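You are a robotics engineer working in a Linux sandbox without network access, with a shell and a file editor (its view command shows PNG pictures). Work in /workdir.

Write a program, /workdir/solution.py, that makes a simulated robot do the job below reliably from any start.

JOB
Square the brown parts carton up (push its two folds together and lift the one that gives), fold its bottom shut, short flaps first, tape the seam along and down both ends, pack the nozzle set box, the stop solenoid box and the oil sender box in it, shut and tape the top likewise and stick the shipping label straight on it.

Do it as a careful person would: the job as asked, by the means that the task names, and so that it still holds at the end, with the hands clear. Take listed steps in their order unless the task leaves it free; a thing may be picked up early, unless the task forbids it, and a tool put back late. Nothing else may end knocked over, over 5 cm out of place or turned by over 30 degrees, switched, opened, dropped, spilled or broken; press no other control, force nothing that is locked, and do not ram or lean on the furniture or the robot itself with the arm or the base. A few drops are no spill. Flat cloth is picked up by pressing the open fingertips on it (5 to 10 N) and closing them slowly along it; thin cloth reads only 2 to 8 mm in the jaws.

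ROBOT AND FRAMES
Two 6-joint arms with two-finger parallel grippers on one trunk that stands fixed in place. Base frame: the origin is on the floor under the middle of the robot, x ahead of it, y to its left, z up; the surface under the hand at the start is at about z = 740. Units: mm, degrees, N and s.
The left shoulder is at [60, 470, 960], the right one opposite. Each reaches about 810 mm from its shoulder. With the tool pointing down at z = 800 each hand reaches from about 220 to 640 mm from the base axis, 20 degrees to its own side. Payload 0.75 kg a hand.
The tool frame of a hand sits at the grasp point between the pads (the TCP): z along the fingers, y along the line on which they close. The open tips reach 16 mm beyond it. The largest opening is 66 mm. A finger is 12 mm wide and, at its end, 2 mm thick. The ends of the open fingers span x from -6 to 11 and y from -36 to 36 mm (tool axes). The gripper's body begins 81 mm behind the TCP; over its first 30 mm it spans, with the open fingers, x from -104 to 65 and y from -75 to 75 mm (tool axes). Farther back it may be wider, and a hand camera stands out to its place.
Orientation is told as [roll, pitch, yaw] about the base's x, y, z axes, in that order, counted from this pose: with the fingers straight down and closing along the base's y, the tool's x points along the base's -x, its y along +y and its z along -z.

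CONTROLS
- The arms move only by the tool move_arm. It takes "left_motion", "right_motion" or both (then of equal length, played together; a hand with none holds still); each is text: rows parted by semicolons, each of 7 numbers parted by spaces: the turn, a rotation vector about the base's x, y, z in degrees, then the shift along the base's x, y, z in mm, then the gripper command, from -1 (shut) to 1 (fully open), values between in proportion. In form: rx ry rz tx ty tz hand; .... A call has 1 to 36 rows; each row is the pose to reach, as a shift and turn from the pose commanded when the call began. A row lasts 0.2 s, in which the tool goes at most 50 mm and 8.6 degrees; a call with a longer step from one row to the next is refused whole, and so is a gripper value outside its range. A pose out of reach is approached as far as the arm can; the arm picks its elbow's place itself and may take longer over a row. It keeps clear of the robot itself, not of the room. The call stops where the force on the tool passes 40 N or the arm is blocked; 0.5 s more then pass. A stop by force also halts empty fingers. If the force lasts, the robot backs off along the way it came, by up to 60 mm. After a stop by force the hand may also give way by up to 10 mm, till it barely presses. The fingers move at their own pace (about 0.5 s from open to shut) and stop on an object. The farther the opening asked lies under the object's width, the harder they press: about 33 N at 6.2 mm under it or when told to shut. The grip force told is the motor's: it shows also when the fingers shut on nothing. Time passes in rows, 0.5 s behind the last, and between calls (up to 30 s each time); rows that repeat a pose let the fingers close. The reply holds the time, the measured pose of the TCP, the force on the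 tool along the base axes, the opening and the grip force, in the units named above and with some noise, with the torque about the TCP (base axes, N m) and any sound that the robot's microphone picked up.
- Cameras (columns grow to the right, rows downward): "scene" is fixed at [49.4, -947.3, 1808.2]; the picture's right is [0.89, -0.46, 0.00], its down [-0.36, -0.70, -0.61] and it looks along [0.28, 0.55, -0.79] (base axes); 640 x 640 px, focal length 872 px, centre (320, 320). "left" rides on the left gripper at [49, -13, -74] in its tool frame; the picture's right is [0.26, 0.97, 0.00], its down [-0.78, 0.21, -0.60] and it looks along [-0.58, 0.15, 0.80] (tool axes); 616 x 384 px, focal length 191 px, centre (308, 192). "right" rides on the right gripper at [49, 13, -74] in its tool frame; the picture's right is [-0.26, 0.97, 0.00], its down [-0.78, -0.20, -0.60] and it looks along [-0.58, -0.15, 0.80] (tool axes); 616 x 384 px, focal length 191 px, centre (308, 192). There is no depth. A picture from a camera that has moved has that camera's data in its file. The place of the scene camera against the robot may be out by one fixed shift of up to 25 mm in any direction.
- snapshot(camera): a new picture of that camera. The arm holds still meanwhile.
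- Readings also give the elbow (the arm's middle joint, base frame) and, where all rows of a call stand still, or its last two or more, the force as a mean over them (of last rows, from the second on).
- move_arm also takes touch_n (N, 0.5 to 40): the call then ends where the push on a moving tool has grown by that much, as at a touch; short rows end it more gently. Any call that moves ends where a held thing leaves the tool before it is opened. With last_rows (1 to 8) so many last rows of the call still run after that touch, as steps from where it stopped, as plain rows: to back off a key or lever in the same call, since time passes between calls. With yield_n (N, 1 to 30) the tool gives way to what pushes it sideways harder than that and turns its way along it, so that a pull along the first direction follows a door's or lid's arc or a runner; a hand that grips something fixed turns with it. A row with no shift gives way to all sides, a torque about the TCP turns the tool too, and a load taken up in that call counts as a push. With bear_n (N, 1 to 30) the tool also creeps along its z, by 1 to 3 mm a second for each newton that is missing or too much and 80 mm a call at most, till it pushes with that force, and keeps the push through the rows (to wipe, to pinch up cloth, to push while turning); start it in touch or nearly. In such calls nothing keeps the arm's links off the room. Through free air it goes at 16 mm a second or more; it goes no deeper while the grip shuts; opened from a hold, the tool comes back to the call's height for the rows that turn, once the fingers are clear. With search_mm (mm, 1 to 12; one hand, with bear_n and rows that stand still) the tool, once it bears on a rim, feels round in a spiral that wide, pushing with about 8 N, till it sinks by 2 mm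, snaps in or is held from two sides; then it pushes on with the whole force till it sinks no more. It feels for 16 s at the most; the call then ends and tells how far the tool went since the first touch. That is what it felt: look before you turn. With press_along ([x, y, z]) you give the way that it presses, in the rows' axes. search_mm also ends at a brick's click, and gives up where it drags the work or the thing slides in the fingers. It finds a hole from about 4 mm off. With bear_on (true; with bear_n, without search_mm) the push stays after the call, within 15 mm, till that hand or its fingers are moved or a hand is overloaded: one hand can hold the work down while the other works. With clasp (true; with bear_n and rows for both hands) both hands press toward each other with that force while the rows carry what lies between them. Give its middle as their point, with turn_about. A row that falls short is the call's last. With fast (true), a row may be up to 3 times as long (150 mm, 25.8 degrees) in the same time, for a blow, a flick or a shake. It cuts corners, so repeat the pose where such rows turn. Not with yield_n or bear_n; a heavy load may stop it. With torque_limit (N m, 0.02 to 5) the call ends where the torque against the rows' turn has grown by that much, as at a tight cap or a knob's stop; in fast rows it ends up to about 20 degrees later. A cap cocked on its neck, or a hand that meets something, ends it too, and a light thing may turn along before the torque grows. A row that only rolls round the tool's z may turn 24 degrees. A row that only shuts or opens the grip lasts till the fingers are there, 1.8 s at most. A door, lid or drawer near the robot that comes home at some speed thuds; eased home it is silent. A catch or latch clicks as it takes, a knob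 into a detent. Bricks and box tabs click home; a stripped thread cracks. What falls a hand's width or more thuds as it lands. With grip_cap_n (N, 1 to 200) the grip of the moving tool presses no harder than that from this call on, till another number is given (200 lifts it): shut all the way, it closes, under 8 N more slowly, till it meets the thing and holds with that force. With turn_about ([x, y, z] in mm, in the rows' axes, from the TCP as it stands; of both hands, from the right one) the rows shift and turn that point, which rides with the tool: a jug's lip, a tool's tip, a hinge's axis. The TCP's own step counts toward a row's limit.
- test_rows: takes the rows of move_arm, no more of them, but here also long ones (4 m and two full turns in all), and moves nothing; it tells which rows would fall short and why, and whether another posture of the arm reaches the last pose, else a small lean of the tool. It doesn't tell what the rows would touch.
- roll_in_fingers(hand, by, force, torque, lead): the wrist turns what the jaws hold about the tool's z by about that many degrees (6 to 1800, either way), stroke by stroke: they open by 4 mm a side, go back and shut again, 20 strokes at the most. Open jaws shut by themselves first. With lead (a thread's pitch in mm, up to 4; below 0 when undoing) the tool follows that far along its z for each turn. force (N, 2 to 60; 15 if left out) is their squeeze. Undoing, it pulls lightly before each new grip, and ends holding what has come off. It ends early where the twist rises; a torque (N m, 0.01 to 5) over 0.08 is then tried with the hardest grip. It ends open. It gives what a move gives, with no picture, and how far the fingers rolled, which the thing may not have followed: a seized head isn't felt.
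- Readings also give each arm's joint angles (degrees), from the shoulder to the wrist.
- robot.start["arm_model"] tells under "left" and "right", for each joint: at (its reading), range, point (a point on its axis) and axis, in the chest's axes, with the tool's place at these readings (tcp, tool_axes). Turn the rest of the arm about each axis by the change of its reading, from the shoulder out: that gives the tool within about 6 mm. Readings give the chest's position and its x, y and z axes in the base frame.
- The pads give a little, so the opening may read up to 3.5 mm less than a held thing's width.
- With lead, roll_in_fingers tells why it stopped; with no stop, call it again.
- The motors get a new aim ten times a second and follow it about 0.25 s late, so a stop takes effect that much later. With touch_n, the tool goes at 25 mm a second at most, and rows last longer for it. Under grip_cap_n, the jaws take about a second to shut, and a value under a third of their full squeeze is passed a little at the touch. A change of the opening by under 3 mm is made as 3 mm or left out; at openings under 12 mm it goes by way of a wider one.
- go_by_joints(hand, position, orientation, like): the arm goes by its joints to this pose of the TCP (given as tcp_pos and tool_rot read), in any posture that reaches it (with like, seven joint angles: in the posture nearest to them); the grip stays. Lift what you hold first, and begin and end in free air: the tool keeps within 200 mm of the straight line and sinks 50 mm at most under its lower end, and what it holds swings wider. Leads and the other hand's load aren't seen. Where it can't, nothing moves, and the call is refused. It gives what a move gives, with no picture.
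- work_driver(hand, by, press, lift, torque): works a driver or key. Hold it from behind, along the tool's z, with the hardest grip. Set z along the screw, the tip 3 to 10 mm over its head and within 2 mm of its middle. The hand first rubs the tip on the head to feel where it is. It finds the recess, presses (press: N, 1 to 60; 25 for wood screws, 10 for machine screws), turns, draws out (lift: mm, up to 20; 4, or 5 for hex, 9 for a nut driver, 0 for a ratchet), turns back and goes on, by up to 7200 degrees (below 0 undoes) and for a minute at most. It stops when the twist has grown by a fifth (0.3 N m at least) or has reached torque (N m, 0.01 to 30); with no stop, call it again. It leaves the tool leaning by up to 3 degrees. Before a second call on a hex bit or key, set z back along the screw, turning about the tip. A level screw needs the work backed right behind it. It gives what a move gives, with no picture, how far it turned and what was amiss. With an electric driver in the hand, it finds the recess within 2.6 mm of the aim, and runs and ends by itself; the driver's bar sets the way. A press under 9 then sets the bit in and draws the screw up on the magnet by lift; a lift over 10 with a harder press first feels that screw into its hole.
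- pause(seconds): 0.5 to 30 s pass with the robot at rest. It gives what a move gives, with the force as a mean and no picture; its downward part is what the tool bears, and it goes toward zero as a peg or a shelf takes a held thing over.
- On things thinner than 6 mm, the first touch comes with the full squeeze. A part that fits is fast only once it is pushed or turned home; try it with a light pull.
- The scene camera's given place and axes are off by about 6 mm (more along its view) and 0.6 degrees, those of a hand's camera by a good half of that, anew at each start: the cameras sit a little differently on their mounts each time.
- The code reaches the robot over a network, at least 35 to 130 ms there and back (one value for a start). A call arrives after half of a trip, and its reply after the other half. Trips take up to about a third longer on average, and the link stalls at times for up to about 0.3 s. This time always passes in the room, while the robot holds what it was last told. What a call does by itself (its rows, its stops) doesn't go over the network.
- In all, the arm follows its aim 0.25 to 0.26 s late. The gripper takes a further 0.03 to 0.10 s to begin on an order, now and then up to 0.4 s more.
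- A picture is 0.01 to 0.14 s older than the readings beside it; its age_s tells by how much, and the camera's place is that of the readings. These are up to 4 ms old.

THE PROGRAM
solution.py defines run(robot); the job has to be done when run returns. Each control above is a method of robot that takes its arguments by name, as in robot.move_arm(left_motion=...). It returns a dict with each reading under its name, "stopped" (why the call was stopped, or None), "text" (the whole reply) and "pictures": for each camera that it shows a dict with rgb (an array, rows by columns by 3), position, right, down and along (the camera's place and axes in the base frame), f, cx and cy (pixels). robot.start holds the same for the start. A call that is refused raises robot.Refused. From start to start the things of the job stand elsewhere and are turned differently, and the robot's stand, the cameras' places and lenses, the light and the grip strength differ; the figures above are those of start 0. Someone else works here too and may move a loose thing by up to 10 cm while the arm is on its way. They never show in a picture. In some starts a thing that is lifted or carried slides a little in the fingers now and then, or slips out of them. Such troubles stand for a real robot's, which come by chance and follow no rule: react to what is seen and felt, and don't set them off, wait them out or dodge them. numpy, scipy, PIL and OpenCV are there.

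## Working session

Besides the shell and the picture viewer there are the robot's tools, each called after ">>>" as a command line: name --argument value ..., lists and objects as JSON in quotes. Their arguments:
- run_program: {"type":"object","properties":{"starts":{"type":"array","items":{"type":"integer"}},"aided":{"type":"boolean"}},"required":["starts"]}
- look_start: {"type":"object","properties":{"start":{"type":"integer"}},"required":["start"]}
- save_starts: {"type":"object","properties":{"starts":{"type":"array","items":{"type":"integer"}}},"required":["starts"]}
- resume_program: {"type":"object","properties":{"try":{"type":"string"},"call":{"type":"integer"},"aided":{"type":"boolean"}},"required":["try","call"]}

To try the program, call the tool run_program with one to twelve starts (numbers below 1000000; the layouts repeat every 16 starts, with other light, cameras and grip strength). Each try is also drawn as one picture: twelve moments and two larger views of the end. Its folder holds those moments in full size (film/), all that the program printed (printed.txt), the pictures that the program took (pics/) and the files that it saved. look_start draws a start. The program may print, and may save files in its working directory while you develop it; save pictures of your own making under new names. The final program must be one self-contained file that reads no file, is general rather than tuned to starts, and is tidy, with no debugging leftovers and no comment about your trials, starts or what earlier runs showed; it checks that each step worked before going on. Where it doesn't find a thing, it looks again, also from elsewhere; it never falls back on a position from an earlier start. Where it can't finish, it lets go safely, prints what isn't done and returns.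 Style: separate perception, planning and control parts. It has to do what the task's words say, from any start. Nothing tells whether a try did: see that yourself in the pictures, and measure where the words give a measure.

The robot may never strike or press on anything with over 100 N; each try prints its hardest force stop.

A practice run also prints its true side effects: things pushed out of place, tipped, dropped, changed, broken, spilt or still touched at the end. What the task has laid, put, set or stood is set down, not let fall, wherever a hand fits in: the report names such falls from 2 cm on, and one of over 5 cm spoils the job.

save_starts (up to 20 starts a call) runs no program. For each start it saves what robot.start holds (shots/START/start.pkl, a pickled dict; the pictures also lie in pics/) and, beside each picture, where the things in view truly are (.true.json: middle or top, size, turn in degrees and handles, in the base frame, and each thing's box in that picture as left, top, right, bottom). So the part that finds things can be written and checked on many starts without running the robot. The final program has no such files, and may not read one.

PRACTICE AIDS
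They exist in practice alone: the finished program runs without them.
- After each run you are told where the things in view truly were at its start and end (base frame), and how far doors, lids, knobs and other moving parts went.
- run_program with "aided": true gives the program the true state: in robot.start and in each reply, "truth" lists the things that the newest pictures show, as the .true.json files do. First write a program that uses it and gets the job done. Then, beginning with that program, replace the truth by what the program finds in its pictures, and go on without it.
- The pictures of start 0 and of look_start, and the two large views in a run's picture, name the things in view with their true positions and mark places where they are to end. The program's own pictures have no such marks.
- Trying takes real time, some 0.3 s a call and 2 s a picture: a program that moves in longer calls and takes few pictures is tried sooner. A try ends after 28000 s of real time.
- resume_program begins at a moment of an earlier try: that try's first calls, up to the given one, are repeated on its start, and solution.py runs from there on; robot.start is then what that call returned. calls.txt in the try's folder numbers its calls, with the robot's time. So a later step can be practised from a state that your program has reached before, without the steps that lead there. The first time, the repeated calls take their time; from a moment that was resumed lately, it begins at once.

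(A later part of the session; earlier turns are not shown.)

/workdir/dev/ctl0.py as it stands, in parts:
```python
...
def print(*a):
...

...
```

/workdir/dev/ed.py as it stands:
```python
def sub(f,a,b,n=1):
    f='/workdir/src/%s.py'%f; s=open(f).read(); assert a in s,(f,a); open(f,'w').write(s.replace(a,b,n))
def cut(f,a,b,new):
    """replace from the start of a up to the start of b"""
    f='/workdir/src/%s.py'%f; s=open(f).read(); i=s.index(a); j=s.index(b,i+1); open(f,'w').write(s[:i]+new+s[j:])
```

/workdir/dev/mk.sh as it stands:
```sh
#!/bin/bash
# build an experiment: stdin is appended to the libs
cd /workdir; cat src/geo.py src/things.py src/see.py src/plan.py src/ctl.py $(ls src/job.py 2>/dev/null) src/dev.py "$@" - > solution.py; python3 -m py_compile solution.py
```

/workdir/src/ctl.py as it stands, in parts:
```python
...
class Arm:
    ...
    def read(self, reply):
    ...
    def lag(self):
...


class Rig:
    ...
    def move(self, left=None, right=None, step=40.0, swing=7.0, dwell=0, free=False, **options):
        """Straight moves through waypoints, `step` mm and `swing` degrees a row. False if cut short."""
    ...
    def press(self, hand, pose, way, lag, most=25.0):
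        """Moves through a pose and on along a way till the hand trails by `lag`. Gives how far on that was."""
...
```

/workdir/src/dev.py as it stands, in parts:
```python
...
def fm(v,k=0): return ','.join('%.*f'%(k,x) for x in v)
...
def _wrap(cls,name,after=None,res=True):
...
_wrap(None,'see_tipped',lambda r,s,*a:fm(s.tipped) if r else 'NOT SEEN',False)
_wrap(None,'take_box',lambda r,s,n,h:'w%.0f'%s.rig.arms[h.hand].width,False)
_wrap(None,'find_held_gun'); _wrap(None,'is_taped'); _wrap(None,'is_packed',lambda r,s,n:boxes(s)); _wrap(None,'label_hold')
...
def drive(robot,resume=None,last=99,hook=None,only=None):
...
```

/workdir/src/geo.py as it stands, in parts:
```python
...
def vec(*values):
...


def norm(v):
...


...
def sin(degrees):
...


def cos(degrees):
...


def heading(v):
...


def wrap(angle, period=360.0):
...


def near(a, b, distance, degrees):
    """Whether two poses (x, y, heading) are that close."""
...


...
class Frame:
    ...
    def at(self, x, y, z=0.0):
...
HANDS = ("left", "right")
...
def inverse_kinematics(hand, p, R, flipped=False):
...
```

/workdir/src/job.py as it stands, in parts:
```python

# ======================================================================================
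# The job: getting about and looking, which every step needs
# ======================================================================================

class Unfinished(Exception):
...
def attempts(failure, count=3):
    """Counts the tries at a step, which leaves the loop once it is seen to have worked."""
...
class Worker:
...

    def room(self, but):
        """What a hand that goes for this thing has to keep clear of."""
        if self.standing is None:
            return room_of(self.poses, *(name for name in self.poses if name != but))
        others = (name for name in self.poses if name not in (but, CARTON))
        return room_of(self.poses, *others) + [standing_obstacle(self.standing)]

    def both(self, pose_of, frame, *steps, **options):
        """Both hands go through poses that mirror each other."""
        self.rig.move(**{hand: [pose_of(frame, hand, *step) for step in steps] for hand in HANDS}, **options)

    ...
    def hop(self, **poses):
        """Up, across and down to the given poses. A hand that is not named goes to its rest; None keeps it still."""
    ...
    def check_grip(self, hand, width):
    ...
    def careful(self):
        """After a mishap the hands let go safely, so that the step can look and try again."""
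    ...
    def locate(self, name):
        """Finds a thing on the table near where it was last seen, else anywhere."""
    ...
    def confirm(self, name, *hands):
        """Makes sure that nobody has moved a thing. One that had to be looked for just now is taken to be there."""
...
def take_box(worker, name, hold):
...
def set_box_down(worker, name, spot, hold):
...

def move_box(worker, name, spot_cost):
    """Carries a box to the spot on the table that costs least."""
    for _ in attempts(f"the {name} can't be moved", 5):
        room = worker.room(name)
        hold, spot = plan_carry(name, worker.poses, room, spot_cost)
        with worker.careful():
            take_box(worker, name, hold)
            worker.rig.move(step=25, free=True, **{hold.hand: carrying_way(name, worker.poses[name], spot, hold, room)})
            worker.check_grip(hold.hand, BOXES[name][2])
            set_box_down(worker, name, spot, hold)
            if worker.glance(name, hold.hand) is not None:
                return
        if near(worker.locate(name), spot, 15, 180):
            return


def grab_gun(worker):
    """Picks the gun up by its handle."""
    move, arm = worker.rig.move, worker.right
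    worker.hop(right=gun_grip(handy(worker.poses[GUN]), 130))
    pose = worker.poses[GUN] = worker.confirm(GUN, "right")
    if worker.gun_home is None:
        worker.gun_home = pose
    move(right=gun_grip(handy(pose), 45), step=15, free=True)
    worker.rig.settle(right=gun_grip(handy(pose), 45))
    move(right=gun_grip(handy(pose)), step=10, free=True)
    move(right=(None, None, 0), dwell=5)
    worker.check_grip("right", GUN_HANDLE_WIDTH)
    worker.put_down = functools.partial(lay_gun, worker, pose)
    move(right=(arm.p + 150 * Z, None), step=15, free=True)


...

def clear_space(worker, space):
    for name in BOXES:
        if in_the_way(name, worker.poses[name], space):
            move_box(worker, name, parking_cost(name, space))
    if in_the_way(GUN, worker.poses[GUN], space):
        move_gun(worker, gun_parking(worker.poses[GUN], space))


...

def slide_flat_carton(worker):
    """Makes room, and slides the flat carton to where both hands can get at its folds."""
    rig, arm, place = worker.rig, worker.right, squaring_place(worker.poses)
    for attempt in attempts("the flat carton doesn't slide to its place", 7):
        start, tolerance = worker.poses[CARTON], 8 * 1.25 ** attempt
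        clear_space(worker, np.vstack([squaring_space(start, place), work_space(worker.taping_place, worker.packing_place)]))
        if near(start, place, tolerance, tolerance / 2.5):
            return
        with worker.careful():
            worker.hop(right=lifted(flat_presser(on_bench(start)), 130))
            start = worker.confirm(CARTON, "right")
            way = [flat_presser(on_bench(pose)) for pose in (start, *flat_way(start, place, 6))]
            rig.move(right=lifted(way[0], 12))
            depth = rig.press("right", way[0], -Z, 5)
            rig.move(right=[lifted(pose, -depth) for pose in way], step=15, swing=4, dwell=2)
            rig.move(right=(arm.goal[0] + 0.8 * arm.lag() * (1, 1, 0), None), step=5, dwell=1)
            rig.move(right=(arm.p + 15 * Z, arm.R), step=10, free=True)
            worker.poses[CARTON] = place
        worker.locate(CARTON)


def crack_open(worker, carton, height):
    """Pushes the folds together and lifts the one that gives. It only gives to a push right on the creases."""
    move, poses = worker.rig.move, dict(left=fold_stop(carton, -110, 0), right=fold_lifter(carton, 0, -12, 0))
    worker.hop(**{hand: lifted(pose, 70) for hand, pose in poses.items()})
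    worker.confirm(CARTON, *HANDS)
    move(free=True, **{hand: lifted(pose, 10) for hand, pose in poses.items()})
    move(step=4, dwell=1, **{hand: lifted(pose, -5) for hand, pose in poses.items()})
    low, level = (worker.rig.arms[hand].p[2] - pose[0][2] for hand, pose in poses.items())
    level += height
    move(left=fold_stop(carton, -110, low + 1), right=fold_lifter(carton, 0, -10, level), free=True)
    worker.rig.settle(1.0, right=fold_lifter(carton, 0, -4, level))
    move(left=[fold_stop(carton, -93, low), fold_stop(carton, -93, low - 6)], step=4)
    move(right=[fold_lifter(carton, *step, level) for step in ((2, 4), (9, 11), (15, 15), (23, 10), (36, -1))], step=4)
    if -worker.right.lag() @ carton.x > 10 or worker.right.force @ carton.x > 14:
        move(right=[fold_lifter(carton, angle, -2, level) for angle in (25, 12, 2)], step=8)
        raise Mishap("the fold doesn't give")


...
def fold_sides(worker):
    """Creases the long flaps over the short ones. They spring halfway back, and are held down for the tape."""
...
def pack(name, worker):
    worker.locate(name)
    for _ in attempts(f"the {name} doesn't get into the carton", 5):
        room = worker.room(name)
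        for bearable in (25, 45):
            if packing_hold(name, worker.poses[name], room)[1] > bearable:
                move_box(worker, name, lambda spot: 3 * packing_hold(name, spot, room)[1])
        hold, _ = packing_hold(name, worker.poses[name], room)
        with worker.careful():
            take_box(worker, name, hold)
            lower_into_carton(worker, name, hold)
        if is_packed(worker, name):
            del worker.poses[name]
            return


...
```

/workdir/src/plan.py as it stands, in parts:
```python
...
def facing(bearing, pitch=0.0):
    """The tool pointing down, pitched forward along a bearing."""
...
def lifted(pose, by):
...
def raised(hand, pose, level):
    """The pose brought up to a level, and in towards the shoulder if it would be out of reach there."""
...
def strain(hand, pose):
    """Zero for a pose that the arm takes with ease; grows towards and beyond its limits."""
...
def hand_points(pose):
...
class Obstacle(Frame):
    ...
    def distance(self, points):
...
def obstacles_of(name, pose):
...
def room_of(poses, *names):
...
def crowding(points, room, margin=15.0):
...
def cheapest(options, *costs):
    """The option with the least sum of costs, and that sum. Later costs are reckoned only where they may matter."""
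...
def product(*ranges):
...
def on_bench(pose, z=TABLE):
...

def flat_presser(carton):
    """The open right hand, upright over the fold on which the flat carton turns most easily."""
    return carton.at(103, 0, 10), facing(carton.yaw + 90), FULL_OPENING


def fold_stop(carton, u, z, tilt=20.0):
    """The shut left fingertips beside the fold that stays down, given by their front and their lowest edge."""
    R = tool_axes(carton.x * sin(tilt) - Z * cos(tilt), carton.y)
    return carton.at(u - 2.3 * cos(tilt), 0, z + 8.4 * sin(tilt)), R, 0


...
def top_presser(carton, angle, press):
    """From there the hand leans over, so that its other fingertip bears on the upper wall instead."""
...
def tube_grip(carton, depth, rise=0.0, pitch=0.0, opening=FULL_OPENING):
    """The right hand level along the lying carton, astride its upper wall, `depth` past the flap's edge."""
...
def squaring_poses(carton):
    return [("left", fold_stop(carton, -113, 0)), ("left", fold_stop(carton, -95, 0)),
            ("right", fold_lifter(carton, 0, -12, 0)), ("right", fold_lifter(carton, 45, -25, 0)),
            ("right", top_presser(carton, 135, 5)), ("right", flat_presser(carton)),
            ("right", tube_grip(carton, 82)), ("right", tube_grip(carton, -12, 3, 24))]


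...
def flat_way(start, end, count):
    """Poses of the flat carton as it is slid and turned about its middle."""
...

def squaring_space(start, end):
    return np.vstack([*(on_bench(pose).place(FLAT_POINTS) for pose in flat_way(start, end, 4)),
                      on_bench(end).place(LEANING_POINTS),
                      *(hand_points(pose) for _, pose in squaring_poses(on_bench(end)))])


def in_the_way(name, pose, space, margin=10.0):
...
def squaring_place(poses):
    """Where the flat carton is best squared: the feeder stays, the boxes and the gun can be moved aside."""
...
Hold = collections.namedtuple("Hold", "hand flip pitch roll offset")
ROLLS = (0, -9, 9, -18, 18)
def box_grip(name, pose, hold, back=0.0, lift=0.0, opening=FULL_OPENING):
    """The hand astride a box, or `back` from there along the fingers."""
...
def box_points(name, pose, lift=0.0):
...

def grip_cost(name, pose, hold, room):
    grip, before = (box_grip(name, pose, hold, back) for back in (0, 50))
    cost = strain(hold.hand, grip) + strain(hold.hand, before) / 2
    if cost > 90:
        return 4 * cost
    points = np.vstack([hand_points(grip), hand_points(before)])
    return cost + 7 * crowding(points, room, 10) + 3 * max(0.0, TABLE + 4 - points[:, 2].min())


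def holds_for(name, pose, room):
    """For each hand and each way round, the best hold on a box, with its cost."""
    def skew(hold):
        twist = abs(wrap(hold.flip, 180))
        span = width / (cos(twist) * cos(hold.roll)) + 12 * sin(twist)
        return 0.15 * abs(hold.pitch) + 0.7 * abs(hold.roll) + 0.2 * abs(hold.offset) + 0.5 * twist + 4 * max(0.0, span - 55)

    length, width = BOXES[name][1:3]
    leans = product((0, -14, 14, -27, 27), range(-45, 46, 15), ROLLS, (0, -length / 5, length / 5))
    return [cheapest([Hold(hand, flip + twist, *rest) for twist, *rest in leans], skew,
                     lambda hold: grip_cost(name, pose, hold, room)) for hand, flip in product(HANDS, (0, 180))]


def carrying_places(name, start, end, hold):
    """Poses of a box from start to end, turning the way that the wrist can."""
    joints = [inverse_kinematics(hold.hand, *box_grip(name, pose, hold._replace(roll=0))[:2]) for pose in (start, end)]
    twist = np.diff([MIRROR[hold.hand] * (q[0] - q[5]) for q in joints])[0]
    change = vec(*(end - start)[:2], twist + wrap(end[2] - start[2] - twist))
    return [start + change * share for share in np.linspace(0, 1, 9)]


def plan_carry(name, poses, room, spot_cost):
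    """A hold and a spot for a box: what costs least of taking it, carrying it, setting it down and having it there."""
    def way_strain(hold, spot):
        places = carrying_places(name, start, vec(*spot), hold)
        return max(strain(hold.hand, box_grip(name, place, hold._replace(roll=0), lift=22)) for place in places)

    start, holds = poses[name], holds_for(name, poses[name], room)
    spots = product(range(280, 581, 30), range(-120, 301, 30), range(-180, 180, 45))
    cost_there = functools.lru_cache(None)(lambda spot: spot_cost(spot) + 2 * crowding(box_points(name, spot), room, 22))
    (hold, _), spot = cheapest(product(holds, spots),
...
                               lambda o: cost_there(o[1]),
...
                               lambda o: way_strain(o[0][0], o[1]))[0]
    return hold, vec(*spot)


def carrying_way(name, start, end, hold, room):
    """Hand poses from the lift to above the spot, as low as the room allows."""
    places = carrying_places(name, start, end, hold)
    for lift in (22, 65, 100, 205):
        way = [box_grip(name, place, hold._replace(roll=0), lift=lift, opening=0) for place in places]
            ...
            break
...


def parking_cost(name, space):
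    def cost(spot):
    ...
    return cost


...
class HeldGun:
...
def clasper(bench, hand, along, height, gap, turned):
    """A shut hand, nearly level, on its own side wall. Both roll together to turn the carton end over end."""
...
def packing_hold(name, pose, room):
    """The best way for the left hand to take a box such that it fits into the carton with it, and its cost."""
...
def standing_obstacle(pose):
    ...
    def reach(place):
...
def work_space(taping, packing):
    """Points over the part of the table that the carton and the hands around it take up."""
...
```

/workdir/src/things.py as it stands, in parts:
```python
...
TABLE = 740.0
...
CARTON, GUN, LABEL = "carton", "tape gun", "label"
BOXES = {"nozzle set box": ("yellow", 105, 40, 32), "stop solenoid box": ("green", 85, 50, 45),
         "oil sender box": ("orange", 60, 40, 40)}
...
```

```bash
cd /workdir; python3 - <<'EOF'
exec(open('/workdir/dev/ed.py').read())
cut('plan','def flat_presser(','def fold_stop','')
sub('plan','''("right", top_presser(carton, 135, 5)), ("right", flat_presser(carton)),
            ("right", tube_grip(carton, 82)), ("right", tube_grip(carton, -12, 3, 24))]''','''("right", top_presser(carton, 135, 5)), ("right", tube_grip(carton, 82)), ("right", tube_grip(carton, -12, 3, 24))]''')
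sub('plan','''def squaring_space(start, end):''','''def sliding_stroke(start, end, room):
    """Ways for the shut hands, on opposite spots of the flat carton, that take it towards a pose; and where it gets to.

    The left hand stays out of it while it can't reach."""
    def ways(spot, pitch):
        u, v = 140 * cos(spot), 95 * sin(spot)
        return dict(left=[(on_bench(pose).at(71 + u, v, 10), facing(-60, pitch), 0) for pose in poses],
                    right=[(on_bench(pose).at(71 - u, -v, 10), facing(20), 0) for pose in poses])

    def awkwardness(option):
        left, right = ways(*option).values()
        return 0.3 * option[1] + sum(0.1 * abs(wrap(heading(a[0] - b[0]) - 105)) + strain("left", a) + strain("right", b)
                                     for a, b in zip(left, right))

    def tightness(option):
        return 7 * crowding(np.vstack([hand_points(pose) for way in ways(*option).values() for pose in way]), room, 10)

    poses = [start, *flat_way(start, end, 4 * math.ceil(abs(wrap(end[2] - start[2])) / 55 + 1e-6))[:4]]
    best = ways(*cheapest(product(range(0, 360, 15), (25, 35, 45)), awkwardness, tightness)[0])
    if max(strain("left", pose) for pose in best["left"]) > 25:
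        del best["left"]
    return best, poses[-1]


def squaring_space(start, end):''')
cut('job','def slide_flat_carton','def crack_open','''def slide_flat_carton(worker):
    """Makes room, and slides the flat carton to where both hands can get at its folds."""
    rig, arms, place = worker.rig, worker.rig.arms, squaring_place(worker.poses)
    for attempt in attempts("the flat carton doesn't slide to its place", 8):
        start, tolerance = worker.poses[CARTON], 8 * 1.2 ** attempt
        clear_space(worker, np.vstack([squaring_space(start, place), work_space(worker.taping_place, worker.packing_place)]))
        if near(start, place, tolerance, tolerance / 2.5):
            return
        ways, end = sliding_stroke(start, place, worker.room(CARTON))
        with worker.careful():
            worker.hop(**{hand: raised(hand, lifted(way[0], 130), 0) for hand, way in ways.items()})
            worker.confirm(CARTON, *ways)
            rig.move(free=True, **{hand: lifted(way[0], 12) for hand, way in ways.items()})
            depths = {hand: rig.press(hand, way[0], -Z, 4) for hand, way in ways.items()}
            rig.move(step=15, dwell=2, **{hand: [lifted(pose, -depths[hand]) for pose in way] for hand, way in ways.items()})
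            rig.move(step=5, dwell=1, **{hand: (arms[hand].goal[0] + 0.8 * arms[hand].lag() * (1, 1, 0),) for hand in ways})
            rig.move(step=10, free=True, **{hand: (arms[hand].p + 15 * Z,) for hand in ways})
            worker.poses[CARTON] = end
        worker.locate(CARTON)


''')
EOF
sed -i 's/^Worker.pictures=.*/&\nWorker.heard=None; Rig.heard=lambda *a:True/' dev/stubs.py; cat dev/dry.sh; dev/mk.sh <<'EOF'
def run(robot): drive(robot)
EOF
dev/dry.sh 2>&1 | cut -c1-330
```

```text
#!/bin/bash
cd /workdir; (python3 dev/fake.py 0 1 2 3 4 5 6 7 > /tmp/a.txt 2>&1 &  python3 dev/fake.py 8 9 10 11 12 13 14 15 > /tmp/b.txt 2>&1; wait); cat /tmp/a.txt /tmp/b.txt | cut -c1-330
0 | == ck17 @371 t=759 END | takes 6 | ['8,25'] | ck1:#0 left [ 58. 46. 27. 0. 108. 50.] 6 | ck1:#42 left [ 68. 69. 48. -17. 19. 21.] 31 | ck1:#50 left [ 68. 69. 48. -17. 19. 21.] 31 | ck3:#89 left [ 66. 47. 25. 8. 99. -42.] 5 | ck7:#176 right [ 49. 52. 25. 0. 103. -21.] 5 | arms fold_sides_together -2 | arms fold_sides -3 | arm
1 | == ck17 @372 t=751 END | takes 6 | ['8,15'] | ck7:#167 right [ 49. 52. 25. 0. 103. -21.] 5 | arms fold_sides_together -2 | arms fold_sides -3 | arms fold_sides_singly -4
2 | == ck17 @350 t=729 END | takes 4 | ['8,8'] | ck7:#155 right [ 49. 52. 25. 0. 103. -21.] 5 | arms fold_sides_together -2 | arms fold_sides -3 | arms fold_sides_singly -4
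3 | == ck17 @347 t=719 END | takes 4 | ['14,15'] | ck7:#144 right [ 49. 52. 25. 0. 103. -21.] 5 | arms fold_sides_together -2 | arms fold_sides -3 | arms fold_sides_singly -4 | l-back take_label 2
4 | == ck17 @372 t=751 END | takes 4 | ['8,15'] | ck1:#0 left [ 57. 47. 25. 0. 109. 49.] 5 | ck7:#178 right [ 49. 52. 25. 0. 103. -21.] 5 | arms fold_sides_together -2 | arms fold_sides -3 | arms fold_sides_singly -4
5 | == ck17 @360 t=737 END | takes 5 | ['8,15'] | ck7:#155 right [ 49. 52. 25. 0. 103. -21.] 5 | arms fold_sides_together -2 | arms fold_sides -3 | arms fold_sides_singly -4
6 | == ck17 @385 t=781 END | takes 7 | ['8,15'] | ck7:#177 right [ 49. 52. 25. 0. 103. -21.] 5 | ck11:#223 left [ 46. 67. 27. 8. 115. 17.] 6 | ck11:#224 left [ 47. 77. 11. 9. 121. 18.] -4 | ck11:#225 left [ 47. 77. 11. 9. 121. 18.] -4 | ck11:#226 left [ 47. 77. 11. 9. 121. 18.] -4 | ck11:#227 left [ 47. 71. 25. 9. 113. 17.] 4 | 
7 | == ck17 @409 t=818 END | takes 6 | ['8,15'] | ck1:#0 left [ 57. 46. 27. 0. 108. 49.] 6 | ck7:#183 right [ 49. 52. 25. 0. 103. -21.] 5 | ck11:#227 left [ 37. 51. 37. 32. 126. -132.] 15 | ck11:#229 left [ 38. 71. 28. 29. 117. -137.] 6 | ck11:#230 left [ 39. 80. 11. 31. 122. -133.] -3 | ck11:#231 left [ 39. 80. 11. 31. 122. -13
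8 | == ck17 @370 t=750 END | takes 6 | ['8,15'] | ck7:#165 right [ 49. 52. 25. 0. 103. -21.] 5 | arms fold_sides_together -2 | arms fold_sides -3 | arms fold_sides_singly -4
9 | == ck17 @370 t=759 END | takes 6 | ['8,15'] | arms fold_sides_together -2 | arms fold_sides -3 | arms fold_sides_singly -4
10 | == ck17 @385 t=794 END | takes 7 | ['8,25'] | ck7:#176 right [ 49. 52. 25. 0. 103. -21.] 5 | ck11:#222 left [ 46. 67. 27. 8. 115. 17.] 6 | ck11:#223 left [ 47. 77. 11. 9. 121. 18.] -4 | ck11:#224 left [ 47. 77. 11. 9. 121. 18.] -4 | ck11:#225 left [ 47. 77. 11. 9. 121. 18.] -4 | ck11:#226 left [ 47. 71. 25. 9. 113. 17.] 4 |
11 | == ck17 @370 t=758 END | takes 6 | ['8,15'] | arms fold_sides_together -2 | arms fold_sides -3 | arms fold_sides_singly -4 | l-feeder tape_near_half 0
12 | == ck17 @384 t=777 END | takes 7 | ['8,15'] | ck11:#220 left [ 63. 48. 37. 2. 127. 21.] 15 | ck11:#222 left [ 63. 67. 27. 2. 117. 21.] 6 | ck11:#223 left [ 63. 77. 11. 2. 123. 21.] -5 | ck11:#224 left [ 63. 77. 11. 2. 123. 21.] -5 | ck11:#225 left [ 63. 77. 11. 2. 123. 21.] -5 | ck11:#226 left [ 63. 71. 26. 2. 115. 21.] 5 |
13 | == ck17 @404 t=810 END | takes 4 | ['8,15'] | ck7:#194 right [ 49. 52. 25. 0. 103. -21.] 5 | arms fold_sides_together -2 | arms fold_sides -3 | arms fold_sides_singly -4
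14 | == ck17 @371 t=770 END | takes 6 | ['8,15'] | ck1:#0 left [ 57. 48. 25. -1. 109. 50.] 4 | ck1:#41 left [ 55. 69. 46. 10. 20. -13.] 28 | ck1:#42 left [ 55. 70. 46. 10. 19. -13.] 28 | ck1:#50 left [ 55. 70. 46. 10. 19. -13.] 28 | ck7:#176 right [ 49. 52. 25. 0. 103. -21.] 5 | arms fold_sides_together -2 | arms fold_sides -3 |
15 | == ck17 @363 t=755 END | takes 6 | ['8,15'] | ck1:#0 left [ 57. 48. 25. 0. 109. 50.] 4 | ck3:#82 left [ 66. 47. 25. 8. 99. -42.] 5 | arms fold_sides_together -2 | arms fold_sides -3 | arms fold_sides_singly -4
```

```bash
cd /workdir; sed -i 's/^    L=open(.log.txt.).read().split(.\\n.); bad=\[\]; ck=../&; open("\/tmp\/fake%d.log"%k,"w").write("\\n".join(L))/' dev/fake.py; python3 dev/fake.py 12 >/dev/null; grep -v "^==" /tmp/fake12.log | grep -n "take_box\|IKW" | cut -c1-120 | tail -12; cat > /tmp/h.py <<'EOF'
exec(open('/workdir/dev/vis.py').read())
room=room_of({})
for p in ((280,300,0),(280,300,90),(310,300,45),(310,270,135),(400,210,0),(400,210,90)):
    print(p,packing_hold('oil sender box',vec(*p),room))
EOF
python3 /tmp/h.py
```

```text
4:#27 take_box oil r/180/-30/9/0 w0
12:#192 take_box nozzle l/0/-10/-18/17 w0
14:#209 take_box stop l/180/-10/0/14 w0
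16:  IKWARN#220 left [ 63.  48.  37.   2. 127.  21.] 15
17:  IKWARN#222 left [ 63.  67.  27.   2. 117.  21.] 6
18:  IKWARN#223 left [ 63.  77.  11.   2. 123.  21.] -5
19:  IKWARN#224 left [ 63.  77.  11.   2. 123.  21.] -5
20:  IKWARN#225 left [ 63.  77.  11.   2. 123.  21.] -5
21:  IKWARN#226 left [ 63.  71.  26.   2. 115.  21.] 5
22:#228 take_box oil l/180/-30/9/-12 w0
23:  IKWARN#228 left [ 60.  47.  37.   9. 125.  19.] 15
24:#239 take_box oil l/180/-10/0/10 w0
(280, 300, 0) (Hold(hand='left', flip=0, pitch=np.float64(-10.0), roll=0, offset=10.0), np.float64(0.0))
(280, 300, 90) (Hold(hand='left', flip=0, pitch=np.float64(-10.0), roll=0, offset=10.0), np.float64(0.0))
(310, 300, 45) (Hold(hand='left', flip=0, pitch=np.float64(-10.0), roll=0, offset=10.0), np.float64(0.0))
(310, 270, 135) (Hold(hand='left', flip=180, pitch=np.float64(-10.0), roll=0, offset=10.0), np.float64(0.0))
(400, 210, 0) (Hold(hand='left', flip=0, pitch=np.float64(-10.0), roll=0, offset=10.0), np.float64(0.0))
(400, 210, 90) (Hold(hand='left', flip=0, pitch=np.float64(-10.0), roll=0, offset=10.0), np.float64(0.0))
```

```bash
cd /workdir; python3 - <<'EOF'
exec(open('/workdir/dev/ed.py').read())
cut('plan','def parking_cost(','''

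# ======================================================================================
# Planning: flaps''','''def parking_cost(name, space, room):
    """A spot has to be clear of a space, and is the better the more easily the box can be packed from there."""
    def cost(spot):
        overlap = max(0.0, 15 - obstacles_of(name, spot)[0].distance(space))
        return 6 * overlap + 0.5 * (200 if overlap > 10 else min(200, packing_hold(name, spot, room)[1]))
    return cost
''')
sub('job','''            move_box(worker, name, parking_cost(name, space))''','''            move_box(worker, name, parking_cost(name, space, worker.room(name)[:-1] + [standing_obstacle(worker.packing_place)]))''')
EOF
grep -n "def room" -A7 src/job.py | head -3; python3 - <<'EOF'
exec(open('/workdir/dev/ed.py').read())
cut('job','    def room(self, but):','    def both(','''    def room(self, but, standing=None):
        """What a hand that goes for this thing has to keep clear of, now or once the carton stands somewhere."""
        standing = self.standing if standing is None else standing
        if standing is None:
            return room_of(self.poses, *(name for name in self.poses if name != but))
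        others = (name for name in self.poses if name not in (but, CARTON))
        return room_of(self.poses, *others) + [standing_obstacle(standing)]

''')
sub('job','worker.room(name)[:-1] + [standing_obstacle(worker.packing_place)]','worker.room(name, worker.packing_place)')
sub('dev',"_wrap(None,'take_box',","_wrap(None,'plan_carry',lambda r,*a:'%s to %s'%(fm(a[1][a[0]]),fm(r[1])),False)\n_wrap(None,'take_box',")
EOF
cd /workdir; dev/mk.sh <<'EOF'
def run(robot): drive(robot)
EOF
time dev/dry.sh >/tmp/d.txt 2>&1; sed 's/ | arms fold_sides[a-z_]* -[0-9]//g; s/ | ck7:#[0-9]* right [^|]*//; s/ | ck1:#0 [^|]*//; s/== ck17 @[0-9]* t=[0-9]* END | //' /tmp/d.txt | cut -c1-200; for k in 6 7 10 12; do echo $k $(grep "plan_carry\|take_box" /tmp/fake$k.log | cut -d' ' -f3-6 | sed 's/ w0//' | tr '\n' ';'); done
```

```text
38:    def room(self, but):
39-        """What a hand that goes for this thing has to keep clear of."""
40-        if self.standing is None:
0 | takes 6 | ['8,25']| ck1:#42 left [ 68. 69. 48. -17. 19. 21.] 31 | ck1:#50 left [ 68. 69. 48. -17. 19. 21.] 31 | ck3:#89 left [ 66. 47. 25. 8. 99. -42.] 5| arm
1 | takes 5 | ['8,15']
2 | takes 4 | ['8,8']
3 | takes 4 | ['14,15']| l-back take_label 2
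4 | takes 4 | ['8,15']
5 | takes 5 | ['8,15']
6 | takes 6 | ['8,15']
7 | takes 5 | ['8,15']| l-feeder take_box -1
8 | takes 5 | ['8,15']
9 | takes 5 | ['8,15']
10 | takes 7 | ['8,25']| ck11:#226 right [ 69. 69. 23. 12. 60. -24.] 3 | ck11:#227 right [ 69. 79. 11. 12. 62. -24.] -7 | ck11:#228 right [ 69. 80. 11. 12. 61. -24.] -7 | ck11:#229 right [ 69. 75. 17.
11 | == ck10 @192 t=397 pack | takes 8 | []| ck10:#199 left [ 48. 73. 30. -4. 30. -20.] 8 | ck10:MISHAP#200 a finger has landed on the stop solenoid box < move_box:1826 take_box:1799 | ck10:#200 left 
12 | takes 7 | ['8,15'] | ck11:#226 right [ 63. 67. 27. 15. 60. -32.] 6 | ck11:#227 right [ 63. 79. 11. 15. 63. -31.] -4 | ck11:#228 right [ 63. 80. 11. 15. 63. -31.] -4 | ck11:#229 right [ 62. 72. 23
13 | takes 4 | ['8,15']
14 | takes 6 | ['8,15']| ck1:#41 left [ 55. 69. 46. 10. 20. -13.] 28 | ck1:#42 left [ 55. 70. 46. 10. 19. -13.] 28 | ck1:#50 left [ 55. 70. 46. 10. 19. -13.] 28|
15 | takes 6 | ['8,15']| ck3:#82 left [ 66. 47. 25. 8. 99. -42.] 5
6 nozzle 276,141,88 to 280,270,90;nozzle l/0/0/0/0;stop 433,67,175 to 370,300,-180;stop l/0/0/0/0;oil 361,153,-84 to 580,300,-90;oil l/0/0/0/0;nozzle l/0/-10/-9/17;stop l/0/-10/0/14;oil l/0/-10/0/10;
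7 stop 309,153,-165 to 310,240,-180;stop l/0/0/0/0;oil 450,103,-131 to 430,180,-135;oil l/0/0/0/0;nozzle l/0/-10/0/17;stop l/180/-10/0/14;oil l/180/-10/0/10;
10 nozzle 314,136,-58 to 310,240,-90;nozzle l/0/0/0/0;stop 366,9,155 to 400,210,-180;stop l/0/0/0/0;oil 564,-2,101 to 580,-60,45;oil r/-27/45/-9/0;nozzle l/180/-10/0/17;stop l/180/-10/0/14;oil 580,-60,45 to 280,210,90;oil r/0/30/0/0;oil l/0/-10/0/10;
12 nozzle 333,160,102 to 340,210,90;nozzle l/0/0/0/0;stop 358,10,-140 to 430,240,-135;stop l/0/0/0/0;oil 544,-42,93 to 580,-60,45;oil r/0/30/-9/0;nozzle l/0/-10/-18/17;stop l/180/-10/0/14;oil 580,-60,45 to 340,180,90;oil r/0/30/0/0;oil l/0/-10/0/10;
real	6m25.812s
user	9m57.499s
sys	0m0.256s
```

```bash
cd /workdir; python3 - <<'EOF'
exec(open('/workdir/dev/ed.py').read())
cut('plan','def grip_cost(','def carrying_places','''def grip_cost(name, pose, hold, room):
    grips = [box_grip(name, pose, hold, back) for back in (0, 40, 85)]
    cost = strain(hold.hand, grips[0]) + strain(hold.hand, grips[1]) / 2
    if cost > 90:
        return 4 * cost
    points = np.vstack([hand_points(grip) for grip in grips])
    return cost + 7 * crowding(points, room, 10) + 3 * max(0.0, TABLE + 4 - points[:, 2].min())


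def holds_for(name, pose, room, hand):
    """For each way round, the best hold on a box, with its cost."""
    def skew(hold):
        twist = abs(wrap(hold.flip, 180))
        span = width / (cos(twist) * cos(hold.roll)) + 12 * sin(twist)
        return 0.15 * abs(hold.pitch) + 0.7 * abs(hold.roll) + 0.2 * abs(hold.offset) + 0.5 * twist + 4 * max(0.0, span - 55)

    length, width = BOXES[name][1:3]
    leans = product((0, -14, 14, -27, 27), range(-45, 46, 15), ROLLS, (0, -length / 5, length / 5))
    return [cheapest([Hold(hand, flip + twist, *rest) for twist, *rest in leans], skew,
                     lambda hold: grip_cost(name, pose, hold, room)) for flip in (0, 180)]


''')
cut('plan','def plan_carry(','def carrying_way','''def plan_carry(name, start, room, spot_cost):
    """A hold and a spot for a box: what costs least of taking it, carrying it, setting it down and having it there.

    A box that the left hand can't get at is brought to it by the right one."""
    def way_strain(hold, spot):
        places = carrying_places(name, start, vec(*spot), hold)
        return max(strain(hold.hand, box_grip(name, place, hold._replace(roll=0), lift=22)) for place in places)

    @functools.lru_cache(None)
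    def cost_there(spot):
        tight = 4 * crowding(box_points(name, spot), room, 22)
        return tight + (100 if tight > 100 else spot_cost(spot) if hand == "left" else packing_hold(name, spot, room)[1])

    holds = {hand: holds_for(name, start, room, hand) for hand in HANDS}
    hand = min(HANDS, key=lambda hand: min(cost for _, cost in holds[hand]) + 25 * (hand == "right"))
    spots = product(range(280, 581, 30), range(-120, 361, 30), range(-180, 180, 45))
    (hold, _), spot = cheapest(product(holds[hand], spots),
                               lambda o: o[0][1] + 0.02 * norm(start[:2] - o[1][:2]) + 0.02 * abs(wrap(start[2] - o[1][2])),
                               lambda o: way_strain(o[0][0], o[1]),
                               lambda o: grip_cost(name, o[1], o[0][0]._replace(roll=0), room),
                               lambda o: cost_there(o[1]))[0]
    return hold, vec(*spot)


''')
cut('job','def move_box(','def grab_gun','''def move_box(worker, name, spot_cost):
    """Carries a box to the spot on the table that costs least."""
    for _ in attempts(f"the {name} can't be moved", 6):
        room = worker.room(name)
        hold, spot = plan_carry(name, worker.poses[name], room, spot_cost)
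        with worker.careful():
            take_box(worker, name, hold)
            worker.rig.move(step=25, free=True, **{hold.hand: carrying_way(name, worker.poses[name], spot, hold, room)})
            worker.check_grip(hold.hand, BOXES[name][2])
            set_box_down(worker, name, spot, hold)
        if near(worker.locate(name), spot, 20, 180) and hold.hand == "left":
            return


''')
cut('job','def clear_space(','    if in_the_way(GUN','''def clear_space(worker, space):
    """Also moves the boxes that would be hard to get at once the carton stands beside them."""
    for name in sorted(BOXES, key=lambda name: -worker.poses[name][1]):
        pose, later = worker.poses[name], worker.room(name, worker.packing_place)
        if in_the_way(name, pose, space) or packing_hold(name, pose, later)[1] > 40:
            move_box(worker, name, parking_cost(name, space, later))
''')
sub('job','''        for bearable in (25, 45):
            if packing_hold(name, worker.poses[name], room)[1] > bearable:
                move_box(worker, name, lambda spot: 3 * packing_hold(name, spot, room)[1])
''','''        if packing_hold(name, worker.poses[name], room)[1] > 45:
            move_box(worker, name, lambda spot: 2 * packing_hold(name, spot, room)[1])
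''')
sub('dev',"(fm(a[1][a[0]]),fm(r[1]))","(fm(a[1]),fm(r[1]))")
EOF
cat > dev/dry2.sh <<'EOF'
#!/bin/bash
cd /workdir; dev/dry.sh >/dev/null 2>&1; cat /tmp/a.txt /tmp/b.txt | sed 's/ | arms fold_sides[a-z_]* -[0-9]//g; s/ | ck7:#[0-9]* right [^|]*//; s/ | ck1:#0 [^|]*//; s/== ck17 @[0-9]* t=[0-9]* END | //' | cut -c1-${1:-200}
EOF
chmod +x dev/dry2.sh; dev/mk.sh <<'EOF'
def run(robot): drive(robot)
EOF
time dev/dry2.sh;  for k in 1 5 7 10 11 12; do echo $k $(grep "plan_carry\|take_box" /tmp/fake$k.log | cut -d' ' -f3-6 | sed 's/ w0//' | tr '\n' ';'); done
```

```text
0 | takes 6 | ['8,25'] | ck1:#45 left [ 68. 69. 48. -17. 19. 21.] 31 | ck1:#53 left [ 68. 69. 48. -17. 19. 21.] 31 | ck3:#92 left [ 66. 47. 25. 8. 99. -42.] 5
1 | takes 5 | ['8,15']
2 | takes 4 | ['8,8']
3 | takes 4 | ['14,15']| l-back take_label 2
4 | takes 4 | ['8,15']
5 | takes 5 | ['8,15']
6 | takes 6 | ['8,15']
7 | takes 5 | ['8,15']
8 | takes 5 | ['8,15']
9 | takes 5 | ['8,15']
10 | takes 7 | ['8,25']
11 | takes 6 | ['8,15']| l-feeder tape_near_half 0
12 | takes 7 | ['8,15'] | l-back move_box 7 | l-feeder tape_near_half -8
13 | takes 4 | ['8,15']
14 | takes 6 | ['8,15']| ck1:#44 left [ 55. 69. 46. 10. 20. -13.] 28 | ck1:#45 left [ 55. 70. 46. 10. 19. -13.] 28 | ck1:#53 left [ 55. 70. 46. 10. 19. -13.] 28
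15 | takes 6 | ['8,15'] | ck3:#85 left [ 66. 47. 25. 8. 99. -42.] 5
1 stop 346,110,-40 to 400,210,0;stop l/0/0/0/0;oil 544,86,-159 to 550,330,-180;oil l/180/30/0/0;nozzle l/180/-10/0/17;stop l/0/-10/0/14;oil l/0/-10/0/10;
5 nozzle 345,104,-179 to 340,240,-180;nozzle l/0/0/0/0;stop 615,76,-102 to 400,330,-135;stop l/14/30/18/17;nozzle l/180/-10/0/17;stop l/0/-10/0/14;oil l/0/-10/0/10;
7 stop 309,153,-165 to 310,240,-180;stop l/0/0/0/0;oil 450,103,-131 to 550,360,-135;oil l/0/0/0/0;nozzle l/0/-10/0/17;stop l/180/-10/0/14;oil l/0/-10/0/10;
10 nozzle 314,136,-58 to 310,240,-90;nozzle l/0/0/0/0;stop 366,9,155 to 400,210,-180;stop l/0/0/0/0;oil 564,-2,101 to 370,60,135;oil r/-27/45/-9/0;oil 370,60,135 to 400,300,135;oil l/180/0/0/0;nozzle l/180/-10/0/17;stop l/180/-10/0/14;oil l/0/-10/0/10;
11 nozzle 367,68,111 to 310,240,90;nozzle l/180/0/0/0;stop 570,-69,-95 to 430,0,-90;stop r/0/-45/0/17;stop 430,0,-90 to 490,270,-90;stop l/0/15/0/0;nozzle l/0/-10/0/17;stop l/0/-10/0/14;oil l/180/-10/-9/10;
12 nozzle 333,160,102 to 340,210,90;nozzle l/0/0/0/0;stop 358,10,-140 to 430,240,-135;stop l/0/0/0/0;oil 544,-42,93 to 400,0,90;oil r/180/-30/9/0;oil 400,0,90 to 580,210,90;oil l/0/-15/0/0;nozzle l/0/-10/-18/17;stop l/180/-10/0/14;oil l/0/-10/0/10;
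real	2m10.217s
user	3m48.826s
sys	0m0.235s
```

```bash
cd /workdir; python3 - <<'EOF'
exec(open('/workdir/dev/ed.py').read())
sub('plan','''    def ways(spot, pitch):
        u, v = 140 * cos(spot), 95 * sin(spot)''','''    def ways(spot, pitch, spread=1):
        u, v = 140 * spread * cos(spot), 95 * spread * sin(spot)''')
sub('plan','''    if max(strain("left", pose) for pose in best["left"]) > 25:
        del best["left"]
''','''    if max(strain("left", pose) for pose in best["left"]) > 15:
        best = dict(right=ways(0, 0, 0)["right"])
''')
exec(open('dev/vis.py').read())
for po in ((362,-68,-20),(375,-75,-22)):
  b=on_bench(po)
  for h in HANDS:
    print(h,[ (inverse_kinematics(h,*clasper(b,h,*s)[:2]).round().astype(int).tolist()) for s in [(-58 + 73 * k, 165 + 60 * sin(180 * k) + 18 * k, 69, 90 * k) for k in (0,.5,.83,1)]+[(15,157,69,90),(15,300,120,90)]])
EOF
python3 dev/sum.py 108 0 2 5 -k 5-8 | cut -c1-1200
```

```text
left [[36, 39, 101, 99, 76, -128], [35, 35, 91, 95, 75, -69], [34, 42, 84, 94, 76, -39], [34, 47, 80, 94, 76, -25], [34, 50, 79, 95, 76, -28], [28, 33, 80, 89, 81, -11]]
right [[46, 20, 149, 155, 75, -163], [37, 5, 145, 142, 60, -105], [32, 12, 143, 138, 65, -77], [30, 19, 141, 137, 70, -65], [30, 25, 140, 138, 74, -68], [22, -11, 145, 118, 57, -38]]
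left [[35, 42, 95, 96, 77, -125], [34, 39, 84, 92, 77, -65], [34, 46, 76, 92, 77, -35], [33, 51, 71, 92, 78, -20], [33, 54, 71, 92, 78, -23], [28, 39, 71, 87, 83, -7]]
right [[45, 20, 149, 156, 75, -163], [36, 5, 145, 142, 60, -105], [31, 12, 143, 139, 65, -77], [29, 19, 141, 138, 70, -65], [29, 25, 140, 139, 74, -69], [21, -11, 144, 119, 57, -39]]
--- 0 ck17 @522 t=866.5 END 
[5@160] #164 locate tape 455,-581,-2 err 4,3,-0; #183 held_gun 2,4,3,0,-3,-1; #187 press l lag14 depth14 F14; SND#189 rip, rip; #194 press l lag14 depth14 F17; SND#198 rip, rip, rip, rip, rip; SND#200 rip, snap; #221 361,-75,-24,123,86,120,121 T359,-78,-25 b90 f91 l98 r94 w88; #226 is_taped True; 
[6@226] STOP#241 None ["right OOR: row 12 (row 12: the arm can't take that pose from this posture; short by 5.0 mm and; #245 see_tipped 365,-68,-26; 
[7@245] IKWARN#254 right [ 49.  52.  26.  -1. 103. -22.] 5; #260 339,-13,-22,3,0,-1,-0 T334,-14,-20 b-1 f1 l0 r0 w88; 
[8@260] #270 337,-13,-21,2,1,-60,-62 T333,-14,-20 b-62 f-62 l0 r0 w88;
--- 2 ck17 @471 t=780.8 END 
[5@110] #114 locate tape 404,-512,30 err 6,4,1; #134 held_gun 2,-1,3,-1,1,-1; #138 press l lag14 depth14 F15; SND#140 rip, rip; #145 press l lag14 depth14 F16; SND#149 rip, rip, rip, rip, rip; SND#151 rip, snap; #172 355,-60,-23,90,91,83,85 T354,-66,-25 b90 f90 l96 r96 w88; #177 is_taped True; 
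[6@177] STOP#192 None ["right OOR: row 11 (row 11: the arm can't take that pose from this posture; short by 4.0 mm and; STOP#193 None ["right OOR: row 1 (row 1: the arm can't take that pose from this posture; short by 15.0 mm and ; #196 see_tipped 358,-54,-25; 
[7@196] IKWARN#205 right [ 48.  51.  26.   1. 104. -18.] 5; #211 337,-14,-23,2,1,3,9 T333,-18,-20 b-1 f1 l0 r0 w88; 
[8@211] #220 337,-13,-22,2,1,-59,-63 T333,-19,-21 b-63 f-61 l0 r0 w88;
--- 5 ck17 @567 t=1002.2 END 
[5@136] #140 locate tape 449,-394,-0 err -1,2,1; #159 held_gun -0,1,5,0,2,-1; #163 press l lag14 depth14 F15; SND#165 rip, rip; #170 press l lag14 depth14 F16; SND#174 rip, rip, rip, rip; SND#176 rip, snap; #197 359,-67,-23,111,84,101,93 T358,-69,-23 b91 f91 l96 r96 w90; #202 is_taped True; 
[6@202] STOP#217 None ["right OOR: row 12 (row 12: the arm can't take that pose from this posture; short by 3.0 mm and; #221 see_tipped 362,-61,-25; 
[7@221] IKWARN#230 right [ 50.  52.  25.  -1. 102. -16.] 5; #236 335,-8,-20,1,3,1,-0 T334,-12,-20 b-0 f1 l0 r-0 w90; 
[8@236] #246 334,-7,-21,1,2,-60,-60 T333,-10,-20 b-62 f-62 l0 r-0 w90;
```

```bash
cd /workdir; dev/mk.sh <<'EOF'
def run(robot): drive(robot)
EOF
python3 dev/fake.py 0 | cut -c1-150
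```

```text
0 | == ck17 @373 t=762 END | takes 6 | ['8,25'] | ck1:#45 left [ 68. 69. 48. -17. 19. 21.] 31 | ck1:#53 left [ 68. 69. 48. -17. 19. 21.] 31 | ck3:#92 
```

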